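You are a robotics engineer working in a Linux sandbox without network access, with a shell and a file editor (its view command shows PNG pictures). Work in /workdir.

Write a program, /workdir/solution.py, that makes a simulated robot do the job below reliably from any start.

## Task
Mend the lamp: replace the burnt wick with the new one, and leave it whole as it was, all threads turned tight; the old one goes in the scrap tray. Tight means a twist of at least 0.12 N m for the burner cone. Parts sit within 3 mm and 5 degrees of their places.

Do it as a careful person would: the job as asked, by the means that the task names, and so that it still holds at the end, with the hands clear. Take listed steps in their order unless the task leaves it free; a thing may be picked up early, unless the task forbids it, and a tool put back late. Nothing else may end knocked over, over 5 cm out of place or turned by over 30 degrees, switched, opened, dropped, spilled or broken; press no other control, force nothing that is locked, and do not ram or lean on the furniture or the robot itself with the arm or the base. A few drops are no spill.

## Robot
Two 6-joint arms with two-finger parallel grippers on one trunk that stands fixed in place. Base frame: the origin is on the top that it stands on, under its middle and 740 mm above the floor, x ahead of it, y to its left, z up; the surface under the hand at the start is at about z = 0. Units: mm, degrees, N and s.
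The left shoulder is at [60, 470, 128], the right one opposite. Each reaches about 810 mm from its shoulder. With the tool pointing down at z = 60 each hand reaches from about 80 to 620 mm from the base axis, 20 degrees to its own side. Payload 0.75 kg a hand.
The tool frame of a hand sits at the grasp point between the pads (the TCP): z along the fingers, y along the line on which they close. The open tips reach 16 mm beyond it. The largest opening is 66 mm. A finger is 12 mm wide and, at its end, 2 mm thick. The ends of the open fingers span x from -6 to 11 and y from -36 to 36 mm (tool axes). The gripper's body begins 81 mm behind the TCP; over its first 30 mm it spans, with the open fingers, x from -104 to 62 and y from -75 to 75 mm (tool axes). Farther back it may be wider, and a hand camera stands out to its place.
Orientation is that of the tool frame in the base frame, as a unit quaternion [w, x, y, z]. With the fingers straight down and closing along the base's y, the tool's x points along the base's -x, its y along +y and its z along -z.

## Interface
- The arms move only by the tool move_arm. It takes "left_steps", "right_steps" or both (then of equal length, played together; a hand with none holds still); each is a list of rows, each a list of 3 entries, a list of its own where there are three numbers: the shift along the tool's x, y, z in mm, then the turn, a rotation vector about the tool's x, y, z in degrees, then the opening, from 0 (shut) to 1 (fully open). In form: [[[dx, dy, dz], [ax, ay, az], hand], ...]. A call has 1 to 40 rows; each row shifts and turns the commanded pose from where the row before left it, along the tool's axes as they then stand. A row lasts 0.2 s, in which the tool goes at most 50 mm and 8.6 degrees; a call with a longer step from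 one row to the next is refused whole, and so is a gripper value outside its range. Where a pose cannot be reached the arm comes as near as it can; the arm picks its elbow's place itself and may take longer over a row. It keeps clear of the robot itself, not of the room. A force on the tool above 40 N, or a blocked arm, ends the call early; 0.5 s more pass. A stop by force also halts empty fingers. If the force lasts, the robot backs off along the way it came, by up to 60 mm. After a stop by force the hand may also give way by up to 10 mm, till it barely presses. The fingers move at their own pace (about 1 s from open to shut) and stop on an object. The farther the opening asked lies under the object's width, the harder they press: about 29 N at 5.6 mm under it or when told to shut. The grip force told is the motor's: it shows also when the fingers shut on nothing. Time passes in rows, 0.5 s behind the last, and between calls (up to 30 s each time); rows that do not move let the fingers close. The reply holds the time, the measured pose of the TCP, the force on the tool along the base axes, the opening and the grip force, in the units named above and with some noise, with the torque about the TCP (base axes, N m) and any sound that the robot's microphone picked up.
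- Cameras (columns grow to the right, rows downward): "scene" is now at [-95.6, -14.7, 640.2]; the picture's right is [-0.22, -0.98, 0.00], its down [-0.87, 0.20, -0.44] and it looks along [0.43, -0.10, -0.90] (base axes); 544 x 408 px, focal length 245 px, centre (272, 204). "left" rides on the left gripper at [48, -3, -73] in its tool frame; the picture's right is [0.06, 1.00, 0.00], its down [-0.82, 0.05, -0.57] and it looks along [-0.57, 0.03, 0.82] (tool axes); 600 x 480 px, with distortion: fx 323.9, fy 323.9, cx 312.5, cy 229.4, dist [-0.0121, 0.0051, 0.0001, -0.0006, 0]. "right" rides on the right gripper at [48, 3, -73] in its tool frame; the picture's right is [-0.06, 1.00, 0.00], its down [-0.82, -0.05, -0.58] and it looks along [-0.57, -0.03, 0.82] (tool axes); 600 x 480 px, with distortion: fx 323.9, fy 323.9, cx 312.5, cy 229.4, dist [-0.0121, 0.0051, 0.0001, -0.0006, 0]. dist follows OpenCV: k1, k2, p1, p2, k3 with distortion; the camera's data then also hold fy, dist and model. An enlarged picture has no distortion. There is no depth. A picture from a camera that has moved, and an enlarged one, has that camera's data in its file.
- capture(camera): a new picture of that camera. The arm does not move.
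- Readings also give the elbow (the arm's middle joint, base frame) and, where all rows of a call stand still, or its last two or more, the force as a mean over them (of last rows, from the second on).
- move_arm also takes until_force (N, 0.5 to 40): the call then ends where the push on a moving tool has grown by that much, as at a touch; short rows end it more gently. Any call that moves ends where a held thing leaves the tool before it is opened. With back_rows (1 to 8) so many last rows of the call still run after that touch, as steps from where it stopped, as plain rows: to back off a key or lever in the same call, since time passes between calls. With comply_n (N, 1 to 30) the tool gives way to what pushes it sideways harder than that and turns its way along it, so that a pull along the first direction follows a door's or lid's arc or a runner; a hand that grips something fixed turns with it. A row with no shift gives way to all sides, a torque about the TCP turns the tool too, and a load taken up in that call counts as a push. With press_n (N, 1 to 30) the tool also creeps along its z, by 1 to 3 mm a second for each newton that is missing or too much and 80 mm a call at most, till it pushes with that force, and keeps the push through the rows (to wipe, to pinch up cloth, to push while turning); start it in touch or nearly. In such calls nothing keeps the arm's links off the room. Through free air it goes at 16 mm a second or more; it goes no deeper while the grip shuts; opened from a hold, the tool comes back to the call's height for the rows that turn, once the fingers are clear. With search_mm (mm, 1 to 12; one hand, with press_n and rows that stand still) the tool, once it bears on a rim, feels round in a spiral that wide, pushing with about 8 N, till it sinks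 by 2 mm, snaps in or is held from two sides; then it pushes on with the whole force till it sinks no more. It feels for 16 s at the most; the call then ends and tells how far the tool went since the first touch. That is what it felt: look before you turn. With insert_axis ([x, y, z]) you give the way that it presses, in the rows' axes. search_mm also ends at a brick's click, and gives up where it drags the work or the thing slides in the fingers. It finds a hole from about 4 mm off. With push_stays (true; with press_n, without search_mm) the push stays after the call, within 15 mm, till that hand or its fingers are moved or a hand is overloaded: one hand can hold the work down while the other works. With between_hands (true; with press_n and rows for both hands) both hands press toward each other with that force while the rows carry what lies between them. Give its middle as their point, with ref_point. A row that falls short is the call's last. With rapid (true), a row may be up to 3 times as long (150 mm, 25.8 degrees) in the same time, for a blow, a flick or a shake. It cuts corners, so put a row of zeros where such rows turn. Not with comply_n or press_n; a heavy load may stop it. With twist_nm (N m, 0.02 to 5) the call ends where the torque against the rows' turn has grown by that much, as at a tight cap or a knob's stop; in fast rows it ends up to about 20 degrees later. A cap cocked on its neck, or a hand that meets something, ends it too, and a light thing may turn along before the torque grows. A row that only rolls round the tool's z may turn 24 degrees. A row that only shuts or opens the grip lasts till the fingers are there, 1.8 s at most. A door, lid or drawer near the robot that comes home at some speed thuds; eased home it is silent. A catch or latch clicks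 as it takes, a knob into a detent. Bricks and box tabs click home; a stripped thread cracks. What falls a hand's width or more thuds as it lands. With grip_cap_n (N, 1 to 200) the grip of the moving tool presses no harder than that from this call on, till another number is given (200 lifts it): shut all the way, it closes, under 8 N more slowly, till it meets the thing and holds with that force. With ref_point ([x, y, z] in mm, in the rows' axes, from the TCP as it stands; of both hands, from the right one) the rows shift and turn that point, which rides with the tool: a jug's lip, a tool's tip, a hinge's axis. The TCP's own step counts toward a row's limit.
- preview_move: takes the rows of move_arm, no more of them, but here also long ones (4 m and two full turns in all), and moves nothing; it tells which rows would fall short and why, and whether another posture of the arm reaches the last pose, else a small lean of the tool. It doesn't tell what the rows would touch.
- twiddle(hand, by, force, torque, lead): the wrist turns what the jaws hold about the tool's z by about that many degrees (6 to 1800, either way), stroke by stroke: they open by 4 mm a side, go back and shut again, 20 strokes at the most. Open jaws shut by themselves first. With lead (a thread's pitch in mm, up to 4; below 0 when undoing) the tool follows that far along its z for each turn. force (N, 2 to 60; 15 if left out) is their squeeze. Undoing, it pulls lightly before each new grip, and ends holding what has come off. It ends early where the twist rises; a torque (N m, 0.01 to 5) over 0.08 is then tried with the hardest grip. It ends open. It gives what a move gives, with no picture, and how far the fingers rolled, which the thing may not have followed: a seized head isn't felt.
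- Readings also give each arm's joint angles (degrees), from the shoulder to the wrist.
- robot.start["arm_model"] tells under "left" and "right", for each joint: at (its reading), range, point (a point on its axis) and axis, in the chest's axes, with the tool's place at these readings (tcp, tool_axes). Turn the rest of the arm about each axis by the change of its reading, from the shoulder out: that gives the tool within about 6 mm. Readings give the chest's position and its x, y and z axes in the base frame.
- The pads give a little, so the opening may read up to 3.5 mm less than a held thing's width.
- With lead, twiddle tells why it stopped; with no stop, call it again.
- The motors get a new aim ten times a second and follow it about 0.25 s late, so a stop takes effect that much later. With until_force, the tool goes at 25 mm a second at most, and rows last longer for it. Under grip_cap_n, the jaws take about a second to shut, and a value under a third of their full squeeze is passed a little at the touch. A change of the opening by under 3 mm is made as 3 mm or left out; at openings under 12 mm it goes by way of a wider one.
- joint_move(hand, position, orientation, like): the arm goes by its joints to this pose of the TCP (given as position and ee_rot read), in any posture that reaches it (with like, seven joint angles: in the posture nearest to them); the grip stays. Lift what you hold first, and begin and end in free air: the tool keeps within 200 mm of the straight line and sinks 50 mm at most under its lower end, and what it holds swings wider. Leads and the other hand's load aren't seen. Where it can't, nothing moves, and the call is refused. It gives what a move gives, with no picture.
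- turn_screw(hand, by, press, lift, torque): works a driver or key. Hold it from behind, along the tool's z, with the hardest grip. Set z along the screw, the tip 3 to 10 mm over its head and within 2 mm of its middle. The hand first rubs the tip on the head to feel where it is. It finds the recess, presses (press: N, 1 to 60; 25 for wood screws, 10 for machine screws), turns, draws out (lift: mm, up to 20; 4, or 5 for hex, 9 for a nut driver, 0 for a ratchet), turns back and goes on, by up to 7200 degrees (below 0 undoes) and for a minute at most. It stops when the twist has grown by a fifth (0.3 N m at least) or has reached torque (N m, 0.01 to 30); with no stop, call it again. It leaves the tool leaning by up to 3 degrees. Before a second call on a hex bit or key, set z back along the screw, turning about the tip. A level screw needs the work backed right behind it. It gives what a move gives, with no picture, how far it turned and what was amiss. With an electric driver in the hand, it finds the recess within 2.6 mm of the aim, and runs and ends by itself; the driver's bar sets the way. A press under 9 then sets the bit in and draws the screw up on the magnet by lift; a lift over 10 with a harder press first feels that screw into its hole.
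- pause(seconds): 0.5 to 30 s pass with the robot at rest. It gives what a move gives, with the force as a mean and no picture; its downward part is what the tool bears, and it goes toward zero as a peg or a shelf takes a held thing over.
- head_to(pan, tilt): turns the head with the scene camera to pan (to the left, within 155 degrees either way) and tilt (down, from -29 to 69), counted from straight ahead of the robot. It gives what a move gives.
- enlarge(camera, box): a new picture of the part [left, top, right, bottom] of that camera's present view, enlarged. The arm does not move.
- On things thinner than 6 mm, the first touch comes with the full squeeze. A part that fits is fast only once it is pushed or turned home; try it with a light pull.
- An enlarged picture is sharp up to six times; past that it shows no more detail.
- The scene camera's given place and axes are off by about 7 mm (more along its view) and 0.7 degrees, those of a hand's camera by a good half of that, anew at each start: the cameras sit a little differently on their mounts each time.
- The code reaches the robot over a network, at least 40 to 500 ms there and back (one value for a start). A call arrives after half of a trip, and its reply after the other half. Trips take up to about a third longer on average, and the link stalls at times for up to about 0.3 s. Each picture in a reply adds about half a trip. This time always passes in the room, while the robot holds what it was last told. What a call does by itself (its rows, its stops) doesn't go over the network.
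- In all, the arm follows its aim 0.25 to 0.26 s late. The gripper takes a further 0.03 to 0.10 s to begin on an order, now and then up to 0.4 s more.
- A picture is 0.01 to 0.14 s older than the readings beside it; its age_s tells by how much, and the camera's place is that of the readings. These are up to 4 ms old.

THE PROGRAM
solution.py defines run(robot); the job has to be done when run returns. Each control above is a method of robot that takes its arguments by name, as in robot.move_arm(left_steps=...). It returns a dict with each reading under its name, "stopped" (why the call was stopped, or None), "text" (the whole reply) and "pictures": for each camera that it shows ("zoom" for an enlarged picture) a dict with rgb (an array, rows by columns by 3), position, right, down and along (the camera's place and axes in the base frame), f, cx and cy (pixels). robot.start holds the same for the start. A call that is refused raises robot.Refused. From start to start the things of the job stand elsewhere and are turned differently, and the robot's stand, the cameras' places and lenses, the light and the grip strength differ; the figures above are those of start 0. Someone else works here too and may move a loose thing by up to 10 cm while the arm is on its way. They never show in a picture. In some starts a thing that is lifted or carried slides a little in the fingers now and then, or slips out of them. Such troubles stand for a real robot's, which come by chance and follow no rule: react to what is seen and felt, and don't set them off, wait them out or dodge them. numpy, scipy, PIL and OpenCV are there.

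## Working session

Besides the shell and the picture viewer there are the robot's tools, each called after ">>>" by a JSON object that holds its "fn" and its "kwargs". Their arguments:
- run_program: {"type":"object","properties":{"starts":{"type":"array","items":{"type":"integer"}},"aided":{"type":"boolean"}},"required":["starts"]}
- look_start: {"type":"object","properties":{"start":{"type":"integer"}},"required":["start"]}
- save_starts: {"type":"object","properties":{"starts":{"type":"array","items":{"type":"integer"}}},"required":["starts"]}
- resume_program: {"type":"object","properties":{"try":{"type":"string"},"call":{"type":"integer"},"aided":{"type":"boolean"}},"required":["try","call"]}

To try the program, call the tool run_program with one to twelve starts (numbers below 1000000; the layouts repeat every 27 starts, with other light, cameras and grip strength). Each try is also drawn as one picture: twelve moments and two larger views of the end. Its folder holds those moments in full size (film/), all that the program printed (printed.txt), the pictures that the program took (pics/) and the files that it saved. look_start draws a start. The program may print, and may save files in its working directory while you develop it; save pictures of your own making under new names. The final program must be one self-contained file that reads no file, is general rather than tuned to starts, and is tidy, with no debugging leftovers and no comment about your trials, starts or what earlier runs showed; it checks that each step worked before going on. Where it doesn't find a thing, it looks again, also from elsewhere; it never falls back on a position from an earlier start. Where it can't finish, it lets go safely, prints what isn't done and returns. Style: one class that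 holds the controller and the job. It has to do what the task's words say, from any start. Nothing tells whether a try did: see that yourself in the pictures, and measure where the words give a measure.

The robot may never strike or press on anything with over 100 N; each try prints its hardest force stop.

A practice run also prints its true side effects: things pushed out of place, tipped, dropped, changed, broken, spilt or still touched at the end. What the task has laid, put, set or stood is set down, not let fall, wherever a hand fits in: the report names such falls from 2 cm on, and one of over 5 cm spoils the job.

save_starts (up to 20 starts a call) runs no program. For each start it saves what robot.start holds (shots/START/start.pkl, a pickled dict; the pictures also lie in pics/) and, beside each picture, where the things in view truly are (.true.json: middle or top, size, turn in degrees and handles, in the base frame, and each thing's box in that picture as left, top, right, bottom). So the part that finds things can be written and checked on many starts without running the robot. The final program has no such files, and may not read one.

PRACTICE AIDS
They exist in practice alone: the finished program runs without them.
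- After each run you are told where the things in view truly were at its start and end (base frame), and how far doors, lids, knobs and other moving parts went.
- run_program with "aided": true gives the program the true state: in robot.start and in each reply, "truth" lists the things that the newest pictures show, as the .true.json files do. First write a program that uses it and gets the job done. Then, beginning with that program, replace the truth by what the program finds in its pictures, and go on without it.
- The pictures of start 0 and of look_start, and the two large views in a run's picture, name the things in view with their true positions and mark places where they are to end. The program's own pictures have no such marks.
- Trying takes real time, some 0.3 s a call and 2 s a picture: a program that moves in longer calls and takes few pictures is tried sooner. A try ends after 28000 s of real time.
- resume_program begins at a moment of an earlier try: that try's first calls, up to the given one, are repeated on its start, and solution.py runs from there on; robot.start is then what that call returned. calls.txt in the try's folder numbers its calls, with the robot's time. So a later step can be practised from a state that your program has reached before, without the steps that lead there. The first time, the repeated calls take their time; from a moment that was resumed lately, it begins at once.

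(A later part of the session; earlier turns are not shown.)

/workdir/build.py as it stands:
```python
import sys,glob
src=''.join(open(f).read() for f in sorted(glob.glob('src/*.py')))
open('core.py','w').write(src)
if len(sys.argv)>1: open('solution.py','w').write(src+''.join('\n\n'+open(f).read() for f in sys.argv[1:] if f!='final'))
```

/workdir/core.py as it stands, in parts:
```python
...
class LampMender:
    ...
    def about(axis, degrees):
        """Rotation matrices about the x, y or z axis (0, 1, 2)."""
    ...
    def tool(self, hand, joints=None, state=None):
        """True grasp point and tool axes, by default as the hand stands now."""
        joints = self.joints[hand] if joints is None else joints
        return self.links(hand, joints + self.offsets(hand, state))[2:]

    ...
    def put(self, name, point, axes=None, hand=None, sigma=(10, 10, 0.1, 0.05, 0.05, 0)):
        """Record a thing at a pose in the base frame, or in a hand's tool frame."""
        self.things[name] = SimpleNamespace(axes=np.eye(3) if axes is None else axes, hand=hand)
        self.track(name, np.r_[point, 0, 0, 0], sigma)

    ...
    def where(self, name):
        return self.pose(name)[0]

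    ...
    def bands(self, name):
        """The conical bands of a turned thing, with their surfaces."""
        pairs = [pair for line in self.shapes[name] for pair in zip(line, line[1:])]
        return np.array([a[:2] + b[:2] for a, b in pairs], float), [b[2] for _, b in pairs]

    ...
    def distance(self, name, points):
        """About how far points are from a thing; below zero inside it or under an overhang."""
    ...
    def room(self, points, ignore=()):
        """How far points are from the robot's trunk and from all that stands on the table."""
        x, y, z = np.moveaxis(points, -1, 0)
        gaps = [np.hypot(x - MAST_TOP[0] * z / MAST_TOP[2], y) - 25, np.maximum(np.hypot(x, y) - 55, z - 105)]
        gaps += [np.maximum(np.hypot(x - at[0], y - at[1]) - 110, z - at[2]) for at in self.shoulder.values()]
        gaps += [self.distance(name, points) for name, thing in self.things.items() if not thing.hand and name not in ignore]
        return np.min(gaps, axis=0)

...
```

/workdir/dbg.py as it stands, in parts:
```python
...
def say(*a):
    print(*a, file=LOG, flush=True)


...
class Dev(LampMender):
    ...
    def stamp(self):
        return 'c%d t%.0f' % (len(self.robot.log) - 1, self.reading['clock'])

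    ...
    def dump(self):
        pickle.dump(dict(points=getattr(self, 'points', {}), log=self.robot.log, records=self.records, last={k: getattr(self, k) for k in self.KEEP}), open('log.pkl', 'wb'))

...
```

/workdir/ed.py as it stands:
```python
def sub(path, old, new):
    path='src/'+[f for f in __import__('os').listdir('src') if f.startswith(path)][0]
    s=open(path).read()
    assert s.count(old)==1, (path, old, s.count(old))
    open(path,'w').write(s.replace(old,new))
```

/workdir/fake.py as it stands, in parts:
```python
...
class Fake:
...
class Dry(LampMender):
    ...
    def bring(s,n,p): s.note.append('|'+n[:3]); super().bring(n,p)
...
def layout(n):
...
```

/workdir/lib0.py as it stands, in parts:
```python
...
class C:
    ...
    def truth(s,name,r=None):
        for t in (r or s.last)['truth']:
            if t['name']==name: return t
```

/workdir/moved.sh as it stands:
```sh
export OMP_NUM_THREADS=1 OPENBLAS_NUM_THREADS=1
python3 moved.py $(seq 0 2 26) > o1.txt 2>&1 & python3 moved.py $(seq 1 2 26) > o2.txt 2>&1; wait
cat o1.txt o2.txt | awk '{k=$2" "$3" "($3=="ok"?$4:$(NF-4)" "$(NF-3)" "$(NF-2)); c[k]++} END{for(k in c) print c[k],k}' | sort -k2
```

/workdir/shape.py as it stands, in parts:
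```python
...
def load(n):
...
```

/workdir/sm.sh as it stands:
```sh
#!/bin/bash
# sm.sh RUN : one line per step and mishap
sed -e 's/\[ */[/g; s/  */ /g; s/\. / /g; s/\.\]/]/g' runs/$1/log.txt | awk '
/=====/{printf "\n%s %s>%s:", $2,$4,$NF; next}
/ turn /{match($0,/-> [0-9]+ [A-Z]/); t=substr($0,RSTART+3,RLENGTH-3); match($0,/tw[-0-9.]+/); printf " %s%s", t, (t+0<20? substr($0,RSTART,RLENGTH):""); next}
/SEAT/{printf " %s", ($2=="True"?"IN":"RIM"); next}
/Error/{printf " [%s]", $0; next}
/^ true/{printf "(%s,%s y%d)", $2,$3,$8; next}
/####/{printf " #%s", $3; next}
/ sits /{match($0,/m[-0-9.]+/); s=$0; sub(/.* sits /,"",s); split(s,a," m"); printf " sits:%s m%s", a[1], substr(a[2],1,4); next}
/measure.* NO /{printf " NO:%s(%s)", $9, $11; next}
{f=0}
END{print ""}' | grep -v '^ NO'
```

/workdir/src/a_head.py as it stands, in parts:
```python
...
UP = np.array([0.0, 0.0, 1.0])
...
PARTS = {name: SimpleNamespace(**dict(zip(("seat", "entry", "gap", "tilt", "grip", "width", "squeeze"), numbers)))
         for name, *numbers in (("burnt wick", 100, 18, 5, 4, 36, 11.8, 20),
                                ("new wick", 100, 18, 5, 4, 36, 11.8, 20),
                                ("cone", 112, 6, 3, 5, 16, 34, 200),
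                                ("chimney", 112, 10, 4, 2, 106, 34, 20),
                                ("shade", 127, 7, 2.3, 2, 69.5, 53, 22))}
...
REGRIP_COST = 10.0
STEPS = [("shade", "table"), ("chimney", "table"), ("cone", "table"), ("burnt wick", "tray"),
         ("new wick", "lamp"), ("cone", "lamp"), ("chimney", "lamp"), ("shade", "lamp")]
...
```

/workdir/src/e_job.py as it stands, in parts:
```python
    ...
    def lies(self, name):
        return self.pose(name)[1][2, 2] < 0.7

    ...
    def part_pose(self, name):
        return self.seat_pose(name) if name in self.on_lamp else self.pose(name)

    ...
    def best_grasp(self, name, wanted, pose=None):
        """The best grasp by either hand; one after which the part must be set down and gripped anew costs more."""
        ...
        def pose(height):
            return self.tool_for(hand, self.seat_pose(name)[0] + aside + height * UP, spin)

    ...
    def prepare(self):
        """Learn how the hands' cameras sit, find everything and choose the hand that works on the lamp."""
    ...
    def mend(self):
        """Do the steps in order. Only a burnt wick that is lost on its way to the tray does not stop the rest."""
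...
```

```bash
cd /workdir && cat > t22.py <<'E'
from fake import *
import copy
n,rep=map(int,sys.argv[1:3])
f=Fake(n); m=Dry(f); f.m=m; f.twists=0; m.T=layout(n); m.note=[]
m.prepare(); f.start=None
for si,(name,place) in enumerate(STEPS):
    if (name,place)==('cone','lamp'):
        rng=np.random.default_rng([n,si,rep]); k=m; k.note=[]
        p0,A=k.pose(name); del k.things[name]; r=k.bands(name)[0][:,0].max()
        for _ in range(500):
            p=p0+k.about(2,rng.uniform(0,360))@(rng.uniform(40,100),0,0)
            if min(k.room(np.array([p+z*UP for z in (2,10,20)])))>r+12 and p[0]>-40+r: break
        k.put(name,p,A); print({t:k.where(t)[:2] for t in k.things})
        try: k.bring(name,place)
        except RuntimeError: traceback.print_exc(limit=-4); print([x for x in k.note if x[:1] in 'LR@|'][:20], k.joints, k.tool('left')[0])
        break
    m.bring(name,place)
E
python3 t22.py 24 5; python3 t22.py 11 3
```

```text
{'lamp': array([ 56., 149.]), 'leaflet': array([327., 295.]), 'tray': array([ 220., -111.]), 'block': array([110., -70.]), 'shade': array([200.,  60.]), 'chimney': array([140., 280.]), 'cone': array([396.,  24.])}
['|con', 'L3.8/0', ''] {'left': array([-53.,  47.,  47.,   0.,  87.,  17.]), 'right': array([ 20., -28.,  90.,  -0., 117.,   0.])} [396.  24.  73.]
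{'lamp': array([211.,  66.]), 'leaflet': array([410., 315.]), 'tray': array([ 131., -297.]), 'block': array([110., -70.]), 'shade': array([ 60., 160.]), 'chimney': array([220., 240.]), 'cone': array([110., 340.])}
['|con', '|chi', 'L0.2/0', '@220,220', '|chi', 'L0.1/0', '@220,220', '|chi', 'L0.1/0', '@220,220', '|chi', 'L0.1/0', '@220,220', '|chi', 'L0.1/0', '@220,220', '|chi', 'L0.1/0', '@220,220', '|chi'] {'left': array([-57., -10., 113.,  -0.,  77.,   3.]), 'right': array([ 20., -28.,  90.,   0., 117.,   0.])} [221. 218. 166.]Traceback (most recent call last):
  File "/workdir/core.py", line 1209, in fit_on
    self.study_load(hand, *self.tool_for(hand, self.seat_pose(name)[0] + (above + 10) * UP, spin))
    ~~~~~~~~~~~~~~~^^^^^^^^^^^^^^^^^^^^^^^^^^^^^^^^^^^^^^^^^^^^^^^^^^^^^^^^^^^^^^^^^^^^^^^^^^^^^^^
  File "/workdir/core.py", line 929, in study_load
    self.go(hand, points[index] if cost < np.inf else point, axes)
    ~~~~~~~^^^^^^^^^^^^^^^^^^^^^^^^^^^^^^^^^^^^^^^^^^^^^^^^^^^^^^^
  File "/workdir/core.py", line 808, in go
    self.travel(hand, self.joints_for(hand, point, axes))
    ~~~~~~~~~~~^^^^^^^^^^^^^^^^^^^^^^^^^^^^^^^^^^^^^^^^^^
  File "/workdir/core.py", line 794, in travel
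    raise RuntimeError(f"the {hand} hand finds no clear way")
RuntimeError: the left hand finds no clear way
Traceback (most recent call last):
  File "/workdir/t22.py", line 14, in <module>
    try: k.bring(name,place)
         ~~~~~~~^^^^^^^^^^^^
  File "/workdir/fake.py", line 39, in bring
    def bring(s,n,p): s.note.append('|'+n[:3]); super().bring(n,p)
                                                ~~~~~~~~~~~~~^^^^^
  File "/workdir/core.py", line 1375, in bring
    raise RuntimeError(f"the {name} could not be brought to the {place}")
RuntimeError: the cone could not be brought to the lamp
```

```bash
cd /workdir && cat > e3.py <<'E'
from ed import sub
sub('e','''    def best_grasp(self, name, wanted, pose=None):''','''    def best_grasp(self, name, wanted):''')
sub('e','''pose, grasps = pose or (None if name in self.on_lamp else self.pose(name)), []''','''pose, grasps = None if name in self.on_lamp else self.pose(name), []''')
sub('e','''            again = self.best_grasp(name, taker, (feet[index], axes[index])).cost
            costs[alike] += np.clip(again - (2 * REGRIP_COST if tilt else 0.6 * REGRIP_COST), 0, 30)
''','''            costs[alike] += self.hindrance(name, taker, feet[index], axes[index])
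''')
sub('e','''    def park(self, hand, name, taker):
''','''    def hindrance(self, name, taker, foot, axes):
        """How hard it would be to take up the held part, and those that go under it, if it rested at a pose."""
        held, state, covariance = self.things[name], self.state.copy(), self.covariance.copy()
        self.put(name, foot, axes)
        cost = self.best_grasp(name, taker).cost - REGRIP_COST * (2 if self.lies(name) else 0.6)
        under = self.things.keys() & list(PARTS)[:list(PARTS).index(name)]
        blocked = any(self.best_grasp(other, self.lamp_hand).cost == np.inf for other in under)
        self.things[name], self.state, self.covariance = held, state, covariance
        return np.clip(cost, 0, 30) + 30 * blocked

    def park(self, hand, name, taker):
''')
sub('e','''        """Move aside the nearest of the parts on the table that keep the hands from another one."""
        point, everything = self.part_pose(name)[0], self.things
        movable = [other for other in everything.keys() & {"shade", "chimney", "cone"} - {name}
                   if self.best_grasp(other, self.lamp_hand).cost < np.inf]
        self.things = {other: thing for other, thing in everything.items() if other not in movable}
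        helps = self.best_grasp(name, wanted).cost < np.inf
        self.things = everything
        if not helps:
            raise RuntimeError(f"no hand can get at the {name}")
        self.bring(min(movable, key=lambda other: self.distance(other, point)), "table")
''','''        """Move aside a part on the table that keeps the hands from another one."""
        for other in sorted(self.things.keys() & PARTS.keys() - {name}):
            thing = self.things.pop(other)
            helps = self.best_grasp(name, wanted).cost < np.inf
            self.things[other] = thing
            if helps and self.best_grasp(other, self.lamp_hand).cost < np.inf:
                return self.bring(other, "table")
        raise RuntimeError(f"no hand can get at the {name}")
''')
sub('d','''swung_ahead = [np.r_[share * joints[0], joints[1:]] for share in (0.88, 0.72)]''','''swung = [np.r_[share * joints[0], joints[1:]] for share in (1.15, 0.88, 0.72)]''')
sub('d','*swung_ahead]','*swung]')
E
python3 e3.py && python3 build.py && (export OMP_NUM_THREADS=1; python3 fake.py $(seq 0 2 26) > c1.txt 2>&1 & python3 fake.py $(seq 1 2 26) > c2.txt 2>&1; wait; cat c1.txt c2.txt | grep -v "^The lamp is mended" | cut -c1-250 | sed 's/ [lr]\+[0-9.inf]\+//g; s/ calls//' ); ONLY=cone REP=8 bash moved.sh; grep -h FAIL o1.txt o2.txt | head
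```

```text
0 ok 2s sim 550s 260 |sha L0.0/0 @40,180 |chi L0.0/0 @380,180 |con L0.0/0 @340,40 |bur L0.0/0 |new L1.4/10 |con L0.0/0 |chi L0.1/0 |sha L0.1/0 l
2 ok 2s sim 554s 259 |sha L0.0/0 @280,100 |chi L0.0/0 @240,240 |con L0.0/0 @180,20 |bur L0.0/0 |new L1.2/0 |con L0.1/0 |chi L0.0/0 |sha L0.0/0 l
4 ok 3s sim 650s 292 |sha L0.1/0 @240,340 |chi L0.1/0 @300,40 |con L0.2/0 @160,40 |bur L0.0/0 |new R43.0/2 @300,-140 R16.0/39 @240,-40 L0.5/0 |con
6 ok 2s sim 567s 259 |sha R1.3/20 @380,-260 |chi R0.7/10 @40,-180 |con R0.0/0 @380,-120 |bur R0.0/0 |new R2.6/10 |con R0.3/0 |chi R0.5/0 |sha R1
8 ok 3s sim 556s 254 |sha L0.1/0 @240,80 |chi L0.1/0 @380,100 |con L0.2/0 @140,260 |bur L0.0/0 |new L4.0/20 |con L1.1/0 |chi L0.1/0 |sha L0.0/0 
10 ok 3s sim 603s 278 |sha L0.1/0 @40,180 |chi L0.0/0 @260,280 |con L0.0/0 @360,60 |bur L0.0/0 @120,0 R1.3/0 |new L1.4/10 |con L0.0/0 |chi L0.1/0
12 ok 4s sim 552s 254 |sha L0.0/0 @140,40 |chi L0.0/0 @160,320 |con L0.0/0 @240,-60 |bur L0.0/0 |new L2.2/10 |con L0.8/0 |chi L0.9/0 |sha L0.0/
14 ok 2s sim 540s 255 |sha L0.0/0 @320,120 |chi L0.0/0 @220,260 |con L0.0/0 @280,-20 |bur L0.0/0 |new L0.0/0 |con L0.1/0 |chi L0.1/0 |sha L0.0/0
16 ok 4s sim 597s 279 |sha L0.2/0 @60,160 |chi L0.0/0 @380,160 |con L0.0/0 @380,40 |bur L0.0/0 @280,-20 R0.1/0 |new L2.3/0 |con L0.1/0 |chi L0.1/
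18 ok 3s sim 570s 262 |sha L0.8/10 @20,240 |chi L0.1/0 @380,60 |con L0.0/0 @140,240 |bur L0.0/0 |new L0.2/0 |con L1.0/0 |chi L0.6/0 |sha L1.2/0 
20 ok 3s sim 562s 260 |sha R1.5/20 @300,-140 |chi R1.0/10 @340,-280 |con R0.1/0 @360,-20 |bur R0.0/0 |new R6.1/10 |con R0.2/0 |chi R1.2/0 |sha 
22 ok 2s sim 550s 259 |sha L0.0/0 @340,80 |chi L0.0/0 @160,280 |con L0.0/0 @240,160 |bur L0.0/0 |new L0.0/0 |con L0.1/0 |chi L0.4/0 |sha L0.0/0 
24 ok 4s sim 550s 256 |sha L0.0/0 @200,60 |chi L0.0/0 @140,280 |con L0.0/0 @320,0 |bur L0.0/0 |new L0.6/0 |con L0.2/0 |chi L0.5/0 |sha L0.0/0
26 ok 3s sim 552s 258 |sha L0.8/10 @60,180 |chi L0.1/0 @220,240 |con L0.0/0 @360,120 |bur L0.0/0 |new L4.3/0 |con L0.2/0 |chi L0.0/0 |sha L1.0/0
1 ok 5s sim 587s 269 |sha L0.0/0 @260,-40 |chi L0.0/0 @160,300 |con L0.0/0 @160,0 |bur L0.0/0 @100,0 R0.3/0 |new L0.0/0 |con L0.2/0 |chi L0.6/0 l
3 ok 2s sim 544s 257 |sha L0.0/0 @240,320 |chi L0.0/0 @280,40 |con L0.0/0 @20,260 |bur L0.0/0 |new L0.1/0 |con L1.2/0 |chi L0.0/0 |sha L0.5/0
5 ok 2s sim 544s 255 |sha L0.0/0 @300,120 |chi L0.0/0 @200,300 |con L0.0/0 @160,40 |bur L0.0/0 |new L0.0/0 |con L0.0/0 |chi L0.4/0 |sha L0.0/0 l
7 ok 2s sim 546s 254 |sha L0.0/0 @240,160 |chi L0.0/0 @380,140 |con L0.1/0 @240,20 |bur L0.1/0 |new L0.2/0 |con L0.1/0 |chi L0.1/0 |sha L0.0/0 l
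9 ok 4s sim 541s 252 |sha L0.0/0 @260,80 |chi L0.0/0 @380,160 |con L0.0/0 @380,40 |bur L0.0/0 |new L0.1/0 |con L0.1/0 |chi L0.3/0 |sha L0.0/0
11 ok 4s sim 605s 281 |sha L1.0/10 @60,160 |chi L0.3/0 @220,240 |con L0.0/0 @100,280 |bur L0.0/0 @360,20 R1.3/20 |new L6.1/10 |con L1.8/0 |chi L0
13 ok 4s sim 548s 252 |sha L0.0/0 @280,60 |chi L0.0/0 @200,340 |con L0.0/0 @220,-40 |bur L0.0/0 |new L2.3/0 |con L0.1/0 |chi L0.7/0 |sha L0.0/0
15 ok 3s sim 576s 263 |sha L1.4/20 @340,120 |chi L0.8/10 @200,300 |con L0.0/0 @220,180 |bur L0.0/0 |new L0.3/0 |con L0.2/0 |chi L1.1/0 |sha L2.1
17 ok 3s sim 546s 255 |sha L0.0/0 @320,140 |chi L0.0/0 @220,320 |con L0.0/0 @240,20 |bur L0.0/0 |new L0.8/0 |con L0.0/0 |chi L0.4/0 |sha L0.0/0 
19 ok 2s sim 547s 260 |sha L0.0/0 @320,120 |chi L0.0/0 @20,240 |con L0.0/0 @180,280 |bur L0.0/0 |new L0.0/0 |con L1.1/0 |chi L0.3/0 |sha L0.0/0 
21 ok 2s sim 544s 256 |sha L0.0/0 @320,140 |chi L0.0/0 @20,280 |con L0.0/0 @140,20 |bur L0.0/0 |new L0.0/0 |con L0.3/0 |chi L0.7/0 |sha L0.0/0 l
23 ok 3s sim 556s 257 |sha L0.7/10 @20,220 |chi L0.0/0 @380,120 |con L0.0/0 @160,260 |bur L0.0/0 |new L2.2/10 |con L1.1/0 |chi L0.1/0 |sha L0.6/
25 ok 2s sim 542s 254 |sha L0.0/0 @280,80 |chi L0.0/0 @20,160 |con L0.0/0 @140,80 |bur L0.0/0 |new L1.9/10 |con L0.1/0 |chi L0.0/0 |sha L0.0/0 l
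1 cone FAIL can get at
139 cone ok 1
75 cone ok 2
1 cone ok 3
21 cone FAIL 0 1s r6 [76. 65.] Trouble: no hand can get at the cone
```

```bash
cd /workdir && cp -r src src_031 && cat exp_d.py; cat lg.sh
```

```text
class Dropper(Dev):
    def travel(self, hand, goal):
        name = self.held(hand)
        self.dropping = name in self.todo and self.step[1] != 'table' and name
        try: super().travel(hand, goal)
        finally: self.dropping = False

    def bring(self, name, place):
        self.step = name, place
        return super().bring(name, place)

    def follow(self, hand, path, *a, **k):
        name = getattr(self, 'dropping', False)
        if name:
            away = np.linalg.norm((self.tool(hand, path)[0] - self.where('lamp'))[:, :2], axis=1) > 90
            rows = [r for r in np.flatnonzero(away) if r >= 1]
            if rows:
                self.dropping = False; self.todo.remove(name)
                super().follow(hand, path[:rows[min(self.rng.integers(0, 5), len(rows) - 1)] + 1], *a, rest=0)
                say('  DROP', name, 'at', self.tool(hand)[0])
                self.robot.move_arm(**{hand + '_steps': [[[0, 0, 0], [0, 0, 0], (PARTS[name].width + 8) / 66]] * 3})
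                self.fingers(hand, 0)
        return super().follow(hand, path, *a, **k)

    def examine(self, name):
        try: super().examine(name)
        finally: say('  EXAMINE', name, name in self.things and (self.middle(name), self.pose(name)[1][:, 2]), self.true_of(name))


def run(robot):
    m = Dropper(robot)
    m.rng = np.random.default_rng(int(robot.start['pictures']['scene']['rgb'].sum()))
    m.todo = ['cone', ('new wick', 'burnt wick')[m.rng.integers(2)]]
    STEPS[-2:] = []
    try:
        m.mend()
        print('finished', m.stamp())
    except Exception as e:
        say(traceback.format_exc()); print('FAILED', m.stamp(), repr(e))
    finally:
        m.dump()
#!/bin/bash
# lg.sh RUN [from-pattern] [lines]
sed -e 's/\[ */[/g; s/  */ /g; s/\. / /g; s/\.\]/]/g; s/ measure / /; s/ left / /; s/ right / /' runs/$1/log.txt | grep -v '^ *File\|^ *\^\|^Traceback' | awk -v p="${2:-.}" '$0~p{f=1} f' | head -${3:-200} | cut -c1-${4:-190}
```

```bash
cd /workdir && cat > exp_c.py <<'E'
class Slanter(Dev):
    def bring(self, name, place):
        self.force = (name, place) == ('cone', 'lamp') and self.lean is not None
        return super().bring(name, place)

    def plan_grasp(self, hand, name, lean, pose=None):
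        g = super().plan_grasp(hand, name, lean, pose)
        if self.force and pose and name == 'cone' and lean != self.lean: g.cost += 50
        return g

    def pick(self, name, g):
        self.force = False
        return super().pick(name, g)


def run(robot):
    m = Slanter(robot)
    m.force = False
    m.lean = FORCED.get(tuple(int(round(v)) for v in m.robot.truth['blue lamp base']['centre'][:2]))
    print('lean', m.lean)
    try:
        m.mend()
        print('finished', m.stamp())
    except Exception as e:
        say(traceback.format_exc()); print('FAILED', m.stamp(), repr(e))
    finally:
        m.dump()
E
python3 - <<'E'
from fake import *
F={}
for n,l in zip((0,2,3,5,7,9,14,17),(-42,-30,-20,20,28,40,52,58)):
    for c in ('scene','left','right'):
        for t in json.load(open(f'shots/{n}/pics/000_{c}.true.json'))['things']:
            if t['name']=='blue lamp base': F[tuple(int(round(v)) for v in t['centre'][:2])]=l
print(F); open('exp_c.py','a').write('\n\nFORCED = %r\n'%F)
E
python3 build.py dbg.py exp_c.py
```

```text
{(213, 139): -42, (104, 139): -30, (160, 154): -20, (76, 189): 20, (75, 218): 28, (101, 147): 40, (83, 153): 52, (150, 156): 58}
```

>>> {"fn": "run_program", "kwargs": {"starts": [105,104,4,31,0,2,3,5,7,9,14,17], "aided": true}}

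```text
start 105: the program ran to its end; ended at 711 s after 440 calls; force stops 0; side effects: none; picture: runs/031_start105/film.png
truly, at the start (base frame, mm): blue lamp base middle [56.0, 138.0, 67.0], turned -108.0 degrees; new wick middle [111.0, -9.0, 26.0], turned -105.0 degrees; glass chimney middle [56.0, 138.0, 175.0], turned -108.0 degrees; lamp shade middle [56.0, 138.0, 165.0], turned -108.0 degrees; scrap tray top [220.0, -111.0, 4.0], turned -104.0 degrees; leaflet middle [327.0, 295.0, 133.0], turned -71.0 degrees
truly, at the end (base frame, mm): blue lamp base middle [55.0, 143.0, 67.0], turned -108.0 degrees; new wick middle [55.0, 143.0, 126.0], turned -105.0 degrees; glass chimney middle [54.0, 143.0, 175.0], turned -92.0 degrees; lamp shade middle [55.0, 145.0, 165.0], turned -122.0 degrees; burner cone middle [55.0, 143.0, 128.0], turned 88.0 degrees; burnt wick middle [216.0, -103.0, 12.0], turned -162.0 degrees; scrap tray top [221.0, -111.0, 4.0], turned -104.0 degrees; leaflet middle [327.0, 295.0, 133.0], turned -71.0 degrees
lean None
The lamp is mended and the burnt wick is in the tray.
finished c440 t711

start 104: the program ran to its end; ended at 722 s after 433 calls; force stops 0; side effects: none; picture: runs/031_start104/film.png
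truly, at the start (base frame, mm): blue lamp base middle [229.0, 91.0, 67.0], turned -35.0 degrees; new wick middle [114.0, 136.0, 26.0], turned -9.0 degrees; glass chimney middle [229.0, 91.0, 175.0], turned -35.0 degrees; lamp shade middle [229.0, 91.0, 165.0], turned -35.0 degrees; scrap tray top [245.0, -206.0, 4.0], turned -103.0 degrees; leaflet middle [350.0, 428.0, 133.0], turned -91.0 degrees; scrap tray middle [245.0, -206.0, 11.0], turned -103.0 degrees
truly, at the end (base frame, mm): blue lamp base middle [235.0, 96.0, 67.0], turned -33.0 degrees; new wick middle [235.0, 96.0, 126.0], turned 113.0 degrees; glass chimney middle [234.0, 95.0, 175.0], turned -28.0 degrees; lamp shade middle [234.0, 95.0, 165.0], turned -164.0 degrees; burner cone middle [235.0, 96.0, 128.0], turned 173.0 degrees; burnt wick middle [246.0, -203.0, 12.0], turned 19.0 degrees; scrap tray top [245.0, -206.0, 4.0], turned -103.0 degrees; leaflet middle [350.0, 428.0, 133.0], turned -91.0 degrees; scrap tray middle [245.0, -206.0, 11.0], turned -103.0 degrees
lean None
The lamp is mended and the burnt wick is in the tray.
finished c433 t722

start 4: the program ran to its end; ended at 826 s after 440 calls; force stops 0; side effects: none; picture: runs/031_start4/film.png
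truly, at the start (base frame, mm): blue lamp base middle [17.0, 138.0, 67.0], turned -91.0 degrees; new wick middle [138.0, -140.0, 8.0], turned -3.0 degrees; glass chimney middle [17.0, 138.0, 175.0], turned -91.0 degrees; lamp shade middle [17.0, 138.0, 165.0], turned -91.0 degrees; burner cone middle [17.0, 138.0, 128.0], turned -91.0 degrees; scrap tray top [195.0, 175.0, 4.0], turned -176.0 degrees; leaflet middle [445.0, 413.0, 133.0], turned -76.0 degrees; scrap tray middle [195.0, 175.0, 11.0], turned -176.0 degrees
truly, at the end (base frame, mm): blue lamp base middle [17.0, 139.0, 67.0], turned -91.0 degrees; new wick middle [17.0, 139.0, 126.0], turned -89.0 degrees; glass chimney middle [17.0, 139.0, 175.0], turned -141.0 degrees; lamp shade middle [17.0, 139.0, 165.0], turned -80.0 degrees; burner cone middle [17.0, 139.0, 128.0], turned 96.0 degrees; burnt wick middle [208.0, 173.0, 12.0], turned 83.0 degrees; scrap tray top [195.0, 175.0, 4.0], turned -176.0 degrees; leaflet middle [445.0, 413.0, 133.0], turned -76.0 degrees; scrap tray middle [195.0, 175.0, 11.0], turned -176.0 degrees
lean None
The lamp is mended and the burnt wick is in the tray.
finished c440 t826

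start 31: the program ran to its end; ended at 766 s after 461 calls; force stops 0; side effects: none; picture: runs/031_start31/film.png
truly, at the start (base frame, mm): blue lamp base middle [17.0, 138.0, 67.0], turned -91.0 degrees; new wick middle [138.0, -140.0, 8.0], turned -3.0 degrees; glass chimney middle [17.0, 138.0, 175.0], turned -91.0 degrees; lamp shade middle [17.0, 138.0, 165.0], turned -91.0 degrees; burner cone middle [17.0, 138.0, 128.0], turned -91.0 degrees; scrap tray top [195.0, 175.0, 4.0], turned -176.0 degrees; leaflet middle [445.0, 413.0, 133.0], turned -76.0 degrees; scrap tray middle [195.0, 175.0, 11.0], turned -176.0 degrees
truly, at the end (base frame, mm): blue lamp base middle [17.0, 140.0, 67.0], turned -92.0 degrees; new wick middle [17.0, 140.0, 126.0], turned -96.0 degrees; glass chimney middle [16.0, 140.0, 175.0], turned -151.0 degrees; lamp shade middle [15.0, 140.0, 165.0], turned -91.0 degrees; burner cone middle [17.0, 140.0, 128.0], turned 98.0 degrees; burnt wick middle [213.0, 175.0, 12.0], turned 82.0 degrees; scrap tray top [195.0, 175.0, 4.0], turned -176.0 degrees; leaflet middle [445.0, 413.0, 133.0], turned -76.0 degrees; scrap tray middle [195.0, 175.0, 11.0], turned -176.0 degrees
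lean None
The lamp is mended and the burnt wick is in the tray.
finished c461 t766

start 0: the program ran to its end; ended at 715 s after 444 calls; force stops 0; side effects: none; picture: runs/031_start0/film.png
truly, at the start (base frame, mm): blue lamp base middle [213.0, 139.0, 67.0], turned -74.0 degrees; new wick middle [212.0, -83.0, 26.0], turned 77.0 degrees; glass chimney middle [213.0, 139.0, 175.0], turned -74.0 degrees; lamp shade middle [213.0, 139.0, 165.0], turned -74.0 degrees; scrap tray top [31.0, -156.0, 4.0], turned -64.0 degrees; leaflet middle [300.0, 490.0, 133.0], turned -70.0 degrees
truly, at the end (base frame, mm): blue lamp base middle [208.0, 145.0, 67.0], turned -79.0 degrees; new wick middle [208.0, 144.0, 126.0], turned 88.0 degrees; glass chimney middle [207.0, 145.0, 175.0], turned -105.0 degrees; lamp shade middle [208.0, 144.0, 165.0], turned -59.0 degrees; burner cone middle [208.0, 145.0, 128.0], turned 130.0 degrees; burnt wick middle [44.0, -151.0, 12.0], turned 54.0 degrees; scrap tray top [31.0, -156.0, 4.0], turned -64.0 degrees; leaflet middle [300.0, 490.0, 133.0], turned -70.0 degrees
lean -42
The lamp is mended and the burnt wick is in the tray.
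finished c444 t715

start 2: the program ran to its end; ended at 746 s after 470 calls; force stops 0; side effects: none; picture: runs/031_start2/film.png
truly, at the start (base frame, mm): blue lamp base middle [104.0, 139.0, 67.0], turned -147.0 degrees; new wick middle [262.0, -55.0, 26.0], turned 27.0 degrees; glass chimney middle [104.0, 139.0, 175.0], turned -147.0 degrees; lamp shade middle [104.0, 139.0, 165.0], turned -147.0 degrees; scrap tray top [40.0, -208.0, 4.0], turned -119.0 degrees; leaflet middle [454.0, 420.0, 133.0], turned -97.0 degrees
truly, at the end (base frame, mm): blue lamp base middle [103.0, 143.0, 67.0], turned -146.0 degrees; new wick middle [102.0, 143.0, 126.0], turned 22.0 degrees; glass chimney middle [102.0, 143.0, 175.0], turned -162.0 degrees; lamp shade middle [101.0, 143.0, 165.0], turned -151.0 degrees; burner cone middle [103.0, 143.0, 128.0], turned 132.0 degrees; burnt wick middle [45.0, -197.0, 12.0], turned 163.0 degrees; scrap tray top [40.0, -208.0, 4.0], turned -119.0 degrees; leaflet middle [454.0, 420.0, 133.0], turned -97.0 degrees
lean -30
The lamp is mended and the burnt wick is in the tray.
finished c470 t746

start 3: the program ran to its end; ended at 825 s after 447 calls; force stops 0; side effects: none; picture: runs/031_start3/film.png
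truly, at the start (base frame, mm): blue lamp base middle [160.0, 154.0, 67.0], turned -29.0 degrees; new wick middle [121.0, -37.0, 26.0], turned 77.0 degrees; glass chimney middle [160.0, 154.0, 175.0], turned -29.0 degrees; lamp shade middle [160.0, 154.0, 165.0], turned -29.0 degrees; scrap tray top [195.0, -222.0, 4.0], turned -101.0 degrees; leaflet middle [457.0, 319.0, 133.0], turned -102.0 degrees; scrap tray middle [195.0, -222.0, 11.0], turned -101.0 degrees
truly, at the end (base frame, mm): blue lamp base middle [159.0, 158.0, 67.0], turned -31.0 degrees; new wick middle [159.0, 158.0, 126.0], turned 97.0 degrees; glass chimney middle [158.0, 158.0, 175.0], turned -24.0 degrees; lamp shade middle [159.0, 159.0, 165.0], turned -24.0 degrees; burner cone middle [159.0, 158.0, 128.0], turned -129.0 degrees; burnt wick middle [189.0, -207.0, 12.0], turned 22.0 degrees; scrap tray top [195.0, -222.0, 4.0], turned -101.0 degrees; leaflet middle [457.0, 319.0, 133.0], turned -102.0 degrees; scrap tray middle [195.0, -222.0, 11.0], turned -101.0 degrees
lean -20
The lamp is mended and the burnt wick is in the tray.
finished c447 t825

start 5: the program ran to its end; ended at 844 s after 453 calls; force stops 0; side effects: none; picture: runs/031_start5/film.png
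truly, at the start (base frame, mm): blue lamp base middle [76.0, 189.0, 67.0], turned -109.0 degrees; new wick middle [263.0, 3.0, 26.0], turned -47.0 degrees; glass chimney middle [76.0, 189.0, 175.0], turned -109.0 degrees; lamp shade middle [76.0, 189.0, 165.0], turned -109.0 degrees; scrap tray top [241.0, -202.0, 4.0], turned -98.0 degrees; leaflet middle [380.0, 457.0, 133.0], turned -85.0 degrees; scrap tray middle [241.0, -202.0, 11.0], turned -98.0 degrees
truly, at the end (base frame, mm): blue lamp base middle [78.0, 192.0, 67.0], turned -107.0 degrees; new wick middle [78.0, 192.0, 126.0], turned -65.0 degrees; glass chimney middle [78.0, 192.0, 175.0], turned -83.0 degrees; lamp shade middle [77.0, 192.0, 165.0], turned -97.0 degrees; burner cone middle [78.0, 192.0, 128.0], turned 69.0 degrees; burnt wick middle [236.0, -179.0, 12.0], turned 179.0 degrees; scrap tray top [241.0, -202.0, 4.0], turned -98.0 degrees; leaflet middle [380.0, 457.0, 133.0], turned -85.0 degrees; scrap tray middle [241.0, -202.0, 11.0], turned -98.0 degrees
lean 20
The lamp is mended and the burnt wick is in the tray.
finished c453 t844

start 7: the program ran to its end; ended at 775 s after 446 calls; force stops 0; side effects: none; picture: runs/031_start7/film.png
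truly, at the start (base frame, mm): blue lamp base middle [75.0, 218.0, 67.0], turned -164.0 degrees; new wick middle [106.0, 54.0, 26.0], turned 117.0 degrees; glass chimney middle [75.0, 218.0, 175.0], turned -164.0 degrees; lamp shade middle [75.0, 218.0, 165.0], turned -164.0 degrees; scrap tray top [128.0, -160.0, 4.0], turned 84.0 degrees; leaflet middle [373.0, 464.0, 133.0], turned -102.0 degrees
truly, at the end (base frame, mm): blue lamp base middle [73.0, 225.0, 67.0], turned -169.0 degrees; new wick middle [73.0, 225.0, 126.0], turned 94.0 degrees; glass chimney middle [74.0, 224.0, 175.0], turned -168.0 degrees; lamp shade middle [74.0, 225.0, 165.0], turned -169.0 degrees; burner cone middle [73.0, 225.0, 128.0], turned 49.0 degrees; burnt wick middle [113.0, -143.0, 12.0], turned -148.0 degrees; scrap tray top [128.0, -160.0, 4.0], turned 84.0 degrees; leaflet middle [373.0, 464.0, 133.0], turned -102.0 degrees; scrap tray middle [128.0, -160.0, 11.0], turned 84.0 degrees
lean 28
The lamp is mended and the burnt wick is in the tray.
finished c446 t775

start 9: the program ran to its end; ended at 926 s after 499 calls; force stops 0; side effects: none; picture: runs/031_start9/film.png
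truly, at the start (base frame, mm): blue lamp base middle [101.0, 147.0, 67.0], turned -35.0 degrees; new wick middle [137.0, -14.0, 26.0], turned -173.0 degrees; glass chimney middle [101.0, 147.0, 175.0], turned -35.0 degrees; lamp shade middle [101.0, 147.0, 165.0], turned -35.0 degrees; scrap tray top [181.0, -161.0, 4.0], turned -126.0 degrees; leaflet middle [354.0, 469.0, 133.0], turned -100.0 degrees
truly, at the end (base frame, mm): blue lamp base middle [102.0, 150.0, 67.0], turned -34.0 degrees; new wick middle [101.0, 149.0, 126.0], turned -178.0 degrees; glass chimney middle [102.0, 150.0, 175.0], turned -42.0 degrees; lamp shade middle [101.0, 151.0, 165.0], turned -38.0 degrees; burner cone middle [102.0, 150.0, 128.0], turned -89.0 degrees; burnt wick middle [168.0, -157.0, 12.0], turned 172.0 degrees; scrap tray top [181.0, -161.0, 4.0], turned -126.0 degrees; leaflet middle [354.0, 469.0, 133.0], turned -100.0 degrees; scrap tray middle [181.0, -161.0, 11.0], turned -126.0 degrees
lean 40
The lamp is mended and the burnt wick is in the tray.
finished c499 t925

start 14: the program ran to its end; ended at 931 s after 496 calls; force stops 0; side effects: none; picture: runs/031_start14/film.png
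truly, at the start (base frame, mm): blue lamp base middle [83.0, 153.0, 67.0], turned -85.0 degrees; new wick middle [206.0, 50.0, 26.0], turned 154.0 degrees; glass chimney middle [83.0, 153.0, 175.0], turned -85.0 degrees; lamp shade middle [83.0, 153.0, 165.0], turned -85.0 degrees; scrap tray top [230.0, -193.0, 4.0], turned -122.0 degrees; leaflet middle [421.0, 439.0, 133.0], turned -93.0 degrees; scrap tray middle [230.0, -193.0, 11.0], turned -122.0 degrees
truly, at the end (base frame, mm): blue lamp base middle [83.0, 158.0, 67.0], turned -88.0 degrees; new wick middle [83.0, 158.0, 126.0], turned 130.0 degrees; glass chimney middle [84.0, 158.0, 175.0], turned -92.0 degrees; lamp shade middle [85.0, 159.0, 165.0], turned -91.0 degrees; burner cone middle [83.0, 158.0, 128.0], turned 85.0 degrees; burnt wick middle [226.0, -175.0, 12.0], turned 50.0 degrees; scrap tray top [230.0, -193.0, 4.0], turned -122.0 degrees; leaflet middle [421.0, 439.0, 133.0], turned -93.0 degrees; scrap tray middle [230.0, -193.0, 11.0], turned -122.0 degrees
lean 52
The lamp is mended and the burnt wick is in the tray.
finished c496 t931

start 17: the program ran to its end; ended at 658 s after 302 calls; force stops 0; side effects: none; picture: runs/031_start17/film.png
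truly, at the start (base frame, mm): blue lamp base middle [150.0, 156.0, 67.0], turned -91.0 degrees; new wick middle [113.0, -13.0, 26.0], turned 31.0 degrees; glass chimney middle [150.0, 156.0, 175.0], turned -91.0 degrees; lamp shade middle [150.0, 156.0, 165.0], turned -91.0 degrees; scrap tray top [139.0, -228.0, 4.0], turned -100.0 degrees; leaflet middle [442.0, 455.0, 133.0], turned -103.0 degrees; scrap tray middle [139.0, -228.0, 11.0], turned -100.0 degrees
truly, at the end (base frame, mm): blue lamp base middle [150.0, 157.0, 67.0], turned -90.0 degrees; glass chimney middle [215.0, 324.0, 63.0], turned -55.0 degrees; lamp shade middle [317.0, 102.0, 38.0], turned -75.0 degrees; burner cone middle [402.0, -86.0, 17.0], turned 80.0 degrees; burnt wick middle [125.0, -211.0, 12.0], turned 174.0 degrees; scrap tray top [139.0, -229.0, 4.0], turned -100.0 degrees; leaflet middle [442.0, 455.0, 133.0], turned -103.0 degrees; scrap tray middle [139.0, -229.0, 11.0], turned -100.0 degrees
lean 58
The cone has slipped out of the fingers
The cone is not where it was
Trouble: no hand can get at the cone
Not done: cone to the lamp, chimney to the lamp, shade to the lamp
finished c302 t658
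```

```bash
cd /workdir; ./lg.sh 031_start17 '=====.*cone.lamp' 60 185; for s in 105 104 9 14; do ./sm.sh 031_start$s | grep cone | cut -c1-330; done; grep -h "grasp\|=====" runs/031_start105/log.txt | tail -9
```

```text
===== c238 t458 cone lamp
 grasp 50.1 z [0.0, -0.0, -1.0] hover 40 lift 40
 c240 t464 travel tcp [241.8 -1.9 75.6] err [1.2 -0.9 2.1] F [-6.8, 16.0, -0.8] Tz -0.02 w 65.8 q [-68 33 71 -2 77 5]
 c241 t464 shot 43 rec 105 cone ok m0.68 q0.69 s1 [240.5 -0.6 -0 ] d[-0.1 0.5 -0 ] true [237 0] z0 tilt 0 yaw -17.0
 c242 t467 move*1 tcp [241.6 -0.7 73.1] err [1.1 -0.1 -0.4] F [5.7, -14.4, 1.7] Tz 0.01 w 65.8 q [-68 32 72 -1 76 5]
 c243 t467 shot 44 rec 107 cone ok m0.67 q0.67 s1 [240.5 -0.4 -0 ] d[-0.1 0.2 -0 ] true [237 0] z0 tilt 0 yaw -17.0
 c247 t474 move*3 tcp [239.5 0.1 33.1] err [-1 0.5 -0.4] F [-7.1, 15.9, -1.3] Tz 0.0 w 57.8 q [-68 35 76 -2 71 5]
 c248 t474 shot 45 rec 109 cone ok m0.53 q0.53 s1 [240.4 -0.2 -0 ] d[-0.1 0.2 -0 ] true [237 0] z0 tilt 0 yaw -17.0
 relax: F [-7.1, 15.9, -1.3] Tz 0.0 moved [1.1 -0.1 0.2]
 c250 t478 squeeze 21.7 tcp [240.5 -0.1 33.6] F [3.5, -7.5, 2.7] Tz -0.01 w 33.1 q [-68 35 76 -2 70 5]
 c251 t480 move*1 tcp [240 1.1 65.3] err [-0.5 1.2 -8.3] F [-0.6, 1.8, -8.7] Tz 0.0 w 33.1 q [-68 33 73 -1 76 5]
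 choose 1.0 [154.1 155.6 145.7] z [-0.0, -0.0, -1.0]
 !! call 252 move_arm | stopped in row 18 (left hand): the held thing the tool; the commanded pose is now the measured one | left joints allow a turn about the tool's z of: [240.0, -100
 #### recover cone
 c254 t490 move*1 tcp [169.1 100.2 318.1] err [0 0.4 -0.6] F [-5.3, 14.8, -13.0] Tz 0.04 w 19.9 q [-73 8 63 -1 110 -71]
 c257 t498 travel tcp [152.8 169.6 242.4] err [2.6 -0.6 0.4] F [4.7, -12.0, 5.1] Tz 0.02 w 66.0 q [-72 -9 98 -1 92 1]
 c258 t498 shot 46 rec 112 lamp ok m0.65 q0.65 s1 [153.5 156 0.1] d[-0.6 0.4 0 ] true [150 157] z0 tilt 0 yaw -90.0
 c258 t498 shot 46 sits cone False m0.16 q0.30 s23 d[1.8 4.3 -0.8 -3.6 2.2 0 ] true [402 -86] z-11 tilt 125 yaw 80.0 | true [150 157] z0 tilt 0 yaw -90.0
 c259 t502 travel tcp [226.5 409.7 361.7] err [-2.6 1.3 1.7] F [0.8, -1.7, -8.4] Tz 0.03 w 66.0 q [-19 -29 91 -2 119 -0]
 c261 t505 travel tcp [210.3 367.4 358.3] err [3 0.7 -1.7] F [0.7, 0.8, 4.2] Tz 0.03 w 66.0 q [-34 -28 91 -1 118 -0]
 c263 t508 travel tcp [133.7 307.7 361.9] err [-2.2 0.9 1.9] F [1.6, -2.1, -3.8] Tz 0.08 w 66.0 q [-65 -28 91 -2 119 -1]
 c265 t511 travel tcp [61.3 288.6 357.6] err [1.4 -1.3 -2.4] F [-0.2, -0.5, 5.7] Tz 0.08 w 66.0 q [-90 -28 91 -1 118 0]
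 c268 t516 travel tcp [135 -308.9 359.7] err [-1 -1.9 -0.3] F [-1.4, -5.8, -6.8] Tz 0.02 w 66.0 q [65 -29 92 3 118 1]
 c270 t520 travel tcp [59.1 -287.9 360.1] err [-0.8 2.2 0.1] F [0.6, -5.0, -3.9] Tz 0.03 w 66.0 q [89 -29 91 4 117 1]
 search cone 9s [(np.float64(0.8), [203.0, 350.0, 0.0]), (np.float64(0.78), [179.0, 332.0, 0.0]), (np.float64(0.77), [421.0, 393.0, 0.0]), (np.float64(0.76), [399.0, -83.0, 0.0])]
 search cone 23s [(np.float64(0.88), [415.0, -78.0, 17.0]), (np.float64(0.82), [410.0, -72.0, 17.0]), (np.float64(0.82), [188.0, 321.0, 17.0]), (np.float64(0.8), [399.0, -103.0, 17.0])]
 c272 t520 shot 52 rec 119 scene cone NO m0.15 q0.19 s12 [202.7 350.1 0 ] d[0 0 0] true [402 -86] z-11 tilt 125 yaw 80.0
 c272 t520 shot 47 rec 120 cone NO m0.08 q0.08 s0 [202.7 350.1 0 ] d[0 0 0] true [402 -86] z-11 tilt 125 yaw 80.0
 c272 t520 shot 51 rec 121 cone ok m0.58 q0.59 s2 [197 318.5 0 ] d[-5.7 -31.6 -0 ] true [402 -86] z-11 tilt 125 yaw 80.0
 c272 t520 shot 48 rec 122 cone NO m0.07 q0.08 s4 [197 318.5 0 ] d[0 0 0] true [402 -86] z-11 tilt 125 yaw 80.0
 c272 t520 shot 50 rec 123 cone NO m0.18 q0.27 s28 [197 318.5 0 ] d[0 0 0] true [402 -86] z-11 tilt 125 yaw 80.0
 c272 t520 shot 49 rec 124 cone NO m0.07 q0.07 s1 [197 318.5 0 ] d[0 0 0] true [402 -86] z-11 tilt 125 yaw 80.0
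 c273 t555 travel tcp [228.4 -410.6 360.9] err [-0.6 -2 0.9] F [7.1, 3.1, 8.2] Tz -0.02 w 66.0 q [19 -29 92 3 118 1]
 c274 t560 travel tcp [179.3 316 77.7] err [-3.2 1.4 0.7] F [0.0, -1.8, 6.4] Tz -0.04 w 66.0 q [-51 -24 144 -2 61 -68]
 search cone 1s [(np.float64(0.09), [181.0, 368.0, -0.0]), (np.float64(0.08), [203.0, 275.0, -0.0]), (np.float64(0.07), [221.0, 287.0, -0.0]), (np.float64(0.07), [195.0, 296.0, 0.0])]
 search cone 3s [(np.float64(0.2), [207.0, 371.0, 17.0]), (np.float64(0.19), [216.0, 274.0, 17.0]), (np.float64(0.18), [218.0, 357.0, 17.0]), (np.float64(0.17), [189.0, 375.0, 17.0])]
 search cone 2s [(np.float64(0.09), [215.0, 286.0, 32.0]), (np.float64(0.09), [202.0, 284.0, 32.0]), (np.float64(0.07), [206.0, 315.0, 32.0]), (np.float64(0.07), [175.0, 332.0, 32.0])]
 #### recover cone
 c277 t572 move*1 tcp [180.1 318.1 216 ] err [1.4 1.3 -0.5] F [1.3, -1.8, -8.8] Tz -0.01 w 66.0 q [-51 -32 122 -1 91 -68]
 c280 t580 travel tcp [147.3 168.8 240.6] err [-2.3 -1.7 -1.4] F [-2.0, 11.0, -8.2] Tz 0.03 w 66.0 q [-73 -9 98 -2 93 1]
 c281 t580 shot 54 rec 128 lamp ok m0.66 q0.66 s1 [153.5 155.9 0.1] d[0 -0.1 0 ] true [150 157] z0 tilt 0 yaw -90.0
 c281 t580 shot 54 sits cone False m0.19 q0.32 s21 d[2 4.1 -1.2 -3.4 0.6 0 ] true [402 -86] z-11 tilt 125 yaw 80.0 | true [150 157] z0 tilt 0 yaw -90.0
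 c282 t584 travel tcp [229.9 409.2 359.5] err [0.9 0.9 -0.5] F [0.8, -1.0, -8.6] Tz -0.01 w 66.0 q [-19 -28 91 -2 118 -0]
 c284 t588 travel tcp [208.5 367.1 359.3] err [1.2 0.4 -0.7] F [-4.5, 4.5, -10.4] Tz 0.03 w 66.0 q [-34 -28 91 -1 119 -0]
 c286 t591 travel tcp [134.6 307.8 360.8] err [-1.4 1 0.8] F [2.6, -4.0, 2.2] Tz -0.12 w 66.0 q [-65 -28 91 -1 119 -1]
 c288 t594 travel tcp [58.6 288.9 360.1] err [-1.3 -1 0.1] F [1.3, 7.1, -12.3] Tz 0.1 w 66.0 q [-89 -28 90 -2 119 -0]
 c291 t599 travel tcp [137.3 -305.6 361.4] err [1.3 1.3 1.4] F [-1.1, -6.1, -6.6] Tz -0.06 w 66.0 q [64 -28 91 4 118 1]
 c293 t602 travel tcp [60.7 -290.9 358.6] err [0.8 -0.8 -1.4] F [1.5, 4.5, 4.7] Tz 0.01 w 66.0 q [90 -29 92 3 117 1]
 search cone 9s [(np.float64(0.78), [390.0, 414.0, 0.0]), (np.float64(0.74), [373.0, 338.0, 0.0]), (np.float64(0.74), [396.0, -85.0, 0.0]), (np.float64(0.73), [413.0, -79.0, -0.0])]
 search cone 21s [(np.float64(0.82), [410.0, -72.0, 17.0]), (np.float64(0.81), [402.0, -70.0, 17.0]), (np.float64(0.8), [226.0, 312.0, 17.0]), (np.float64(0.79), [414.0, -78.0, 17.0])]
 c295 t602 shot 60 rec 135 scene cone ok m0.58 q0.68 s15 [355.7 324.5 -0 ] d[-34.7 -89.3 -0 ] true [402 -86] z-11 tilt 125 yaw 80.0
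 c295 t602 shot 55 rec 136 cone NO m0.32 q0.37 s17 [355.7 324.5 -0 ] d[0 0 0] true [402 -86] z-11 tilt 125 yaw 80.0
 c295 t602 shot 58 rec 137 cone NO m0.20 q0.21 s3 [355.7 324.5 -0 ] d[0 0 0] true [402 -86] z-11 tilt 125 yaw 80.0
 c295 t602 shot 59 rec 138 cone NO m0.20 q0.22 s5 [355.7 324.5 -0 ] d[0 0 0] true [402 -86] z-11 tilt 125 yaw 80.0
 c295 t602 shot 56 rec 139 cone NO m0.12 q0.17 s18 [355.7 324.5 -0 ] d[0 0 0] true [402 -86] z-11 tilt 125 yaw 80.0
 c295 t602 shot 57 rec 140 cone NO m0.17 q0.18 s4 [355.7 324.5 -0 ] d[0 0 0] true [402 -86] z-11 tilt 125 yaw 80.0
 c296 t636 travel tcp [229.7 -407.8 359.1] err [0.7 0.7 -0.9] F [-1.8, -0.1, -5.4] Tz -0.07 w 66.0 q [19 -28 91 4 118 1]
 c297 t640 travel tcp [326.4 340 71.3] err [0.6 -1.7 0.8] F [1.2, -1.1, 6.9] Tz 0.01 w 66.0 q [-24 -12 137 -4 42 6]
 search cone 1s [(np.float64(0.24), [389.0, 333.0, 0.0]), (np.float64(0.22), [397.0, 318.0, 0.0]), (np.float64(0.16), [383.0, 279.0, 0.0]), (np.float64(0.16), [368.0, 290.0, 0.0])]
 search cone 3s [(np.float64(0.33), [365.0, 278.0, 17.0]), (np.float64(0.25), [398.0, 333.0, 17.0]), (np.float64(0.25), [395.0, 337.0, 17.0]), (np.float64(0.24), [361.0, 278.0, 17.0])]
c70 cone>table: 40 T([56,138] y-108) 299 T([56,138] y-108) 299 T([56,138] y-107) 171 T([56,138] y-107)
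c241 cone>lamp: IN 280 T([56,138] y-108) 280 T([56,141] y-108)  168 F([56,142] y-108) 8 Ttw0.23([56,142] y-108) 6 Ttw0.15([56,143] y-108) 7 Ttw0.13([56,143] y-107) 6 Ttw0.20([56,143] y-108)  2 Ftw-0.25([55,143] y-107) 8 Ttw0.20([55,143] y-107) 5 Ttw0.37([55,143] y-108) sits:cone True m0.50
c72 cone>table: 40 T([229,92] y-34) 299 T([231,95] y-29) 299 T([232,95] y-29) 171 T([234,96] y-29)
c240 cone>lamp: IN 280 T([234,97] y-30) 280 T([233,97] y-30)  164 F([235,96] y-33) 8 Ttw0.26([235,96] y-33) sits:cone True m0.51
c63 cone>table: 40 T([101,147] y-35) 299 T([101,147] y-35) 300 T([101,147] y-35) 171 T([101,147] y-35)
c240 cone>lamp: IN 280 T([102,146] y-35) 280 T([101,148] y-36)  166 F([101,149] y-36) 8 Ttw0.17([101,149] y-36) 6 Ttw0.14([101,149] y-36) 7 Ttw0.00([101,149] y-35) 5 Ttw0.17([101,150] y-34)  11 Ftw-0.24([102,150] y-34) 7 Ttw0.25([102,150] y-34) sits:cone True m0.44
c69 cone>table: 40 T([84,153] y-85) 300 T([84,153] y-85) 300 T([84,153] y-85) 170 T([84,153] y-85)
c230 cone>lamp: IN 280 T([84,154] y-85) 280 T([84,155] y-86)  166 F([84,155] y-86) 9 Ttw0.14([84,156] y-86) 7 Ttw0.21([84,156] y-86) 6 Ttw0.22([84,156] y-86) 6 Ttw0.16([84,156] y-86)  1 Ftw-0.16([84,157] y-86) 9 Ttw0.28([83,158] y-88) sits:cone True m0.53
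    grasp left 0.0 z [-0.0, -0.0, -1.0] hover 40 lift 46
===== c196 t338 new wick lamp
    grasp left 0.4 z [0.0, 0.0, -1.0] hover 40 lift 40
===== c241 t397 cone lamp
    grasp left 0.4 z [0.0, 0.0, -1.0] hover 40 lift 40
===== c367 t601 chimney lamp
    grasp left 0.6 z [-0.0, -0.0, -1.0] hover 42 lift 42
===== c405 t654 shade lamp
    grasp left 0.1 z [0.0, -0.0, -1.0] hover 40 lift 40
```

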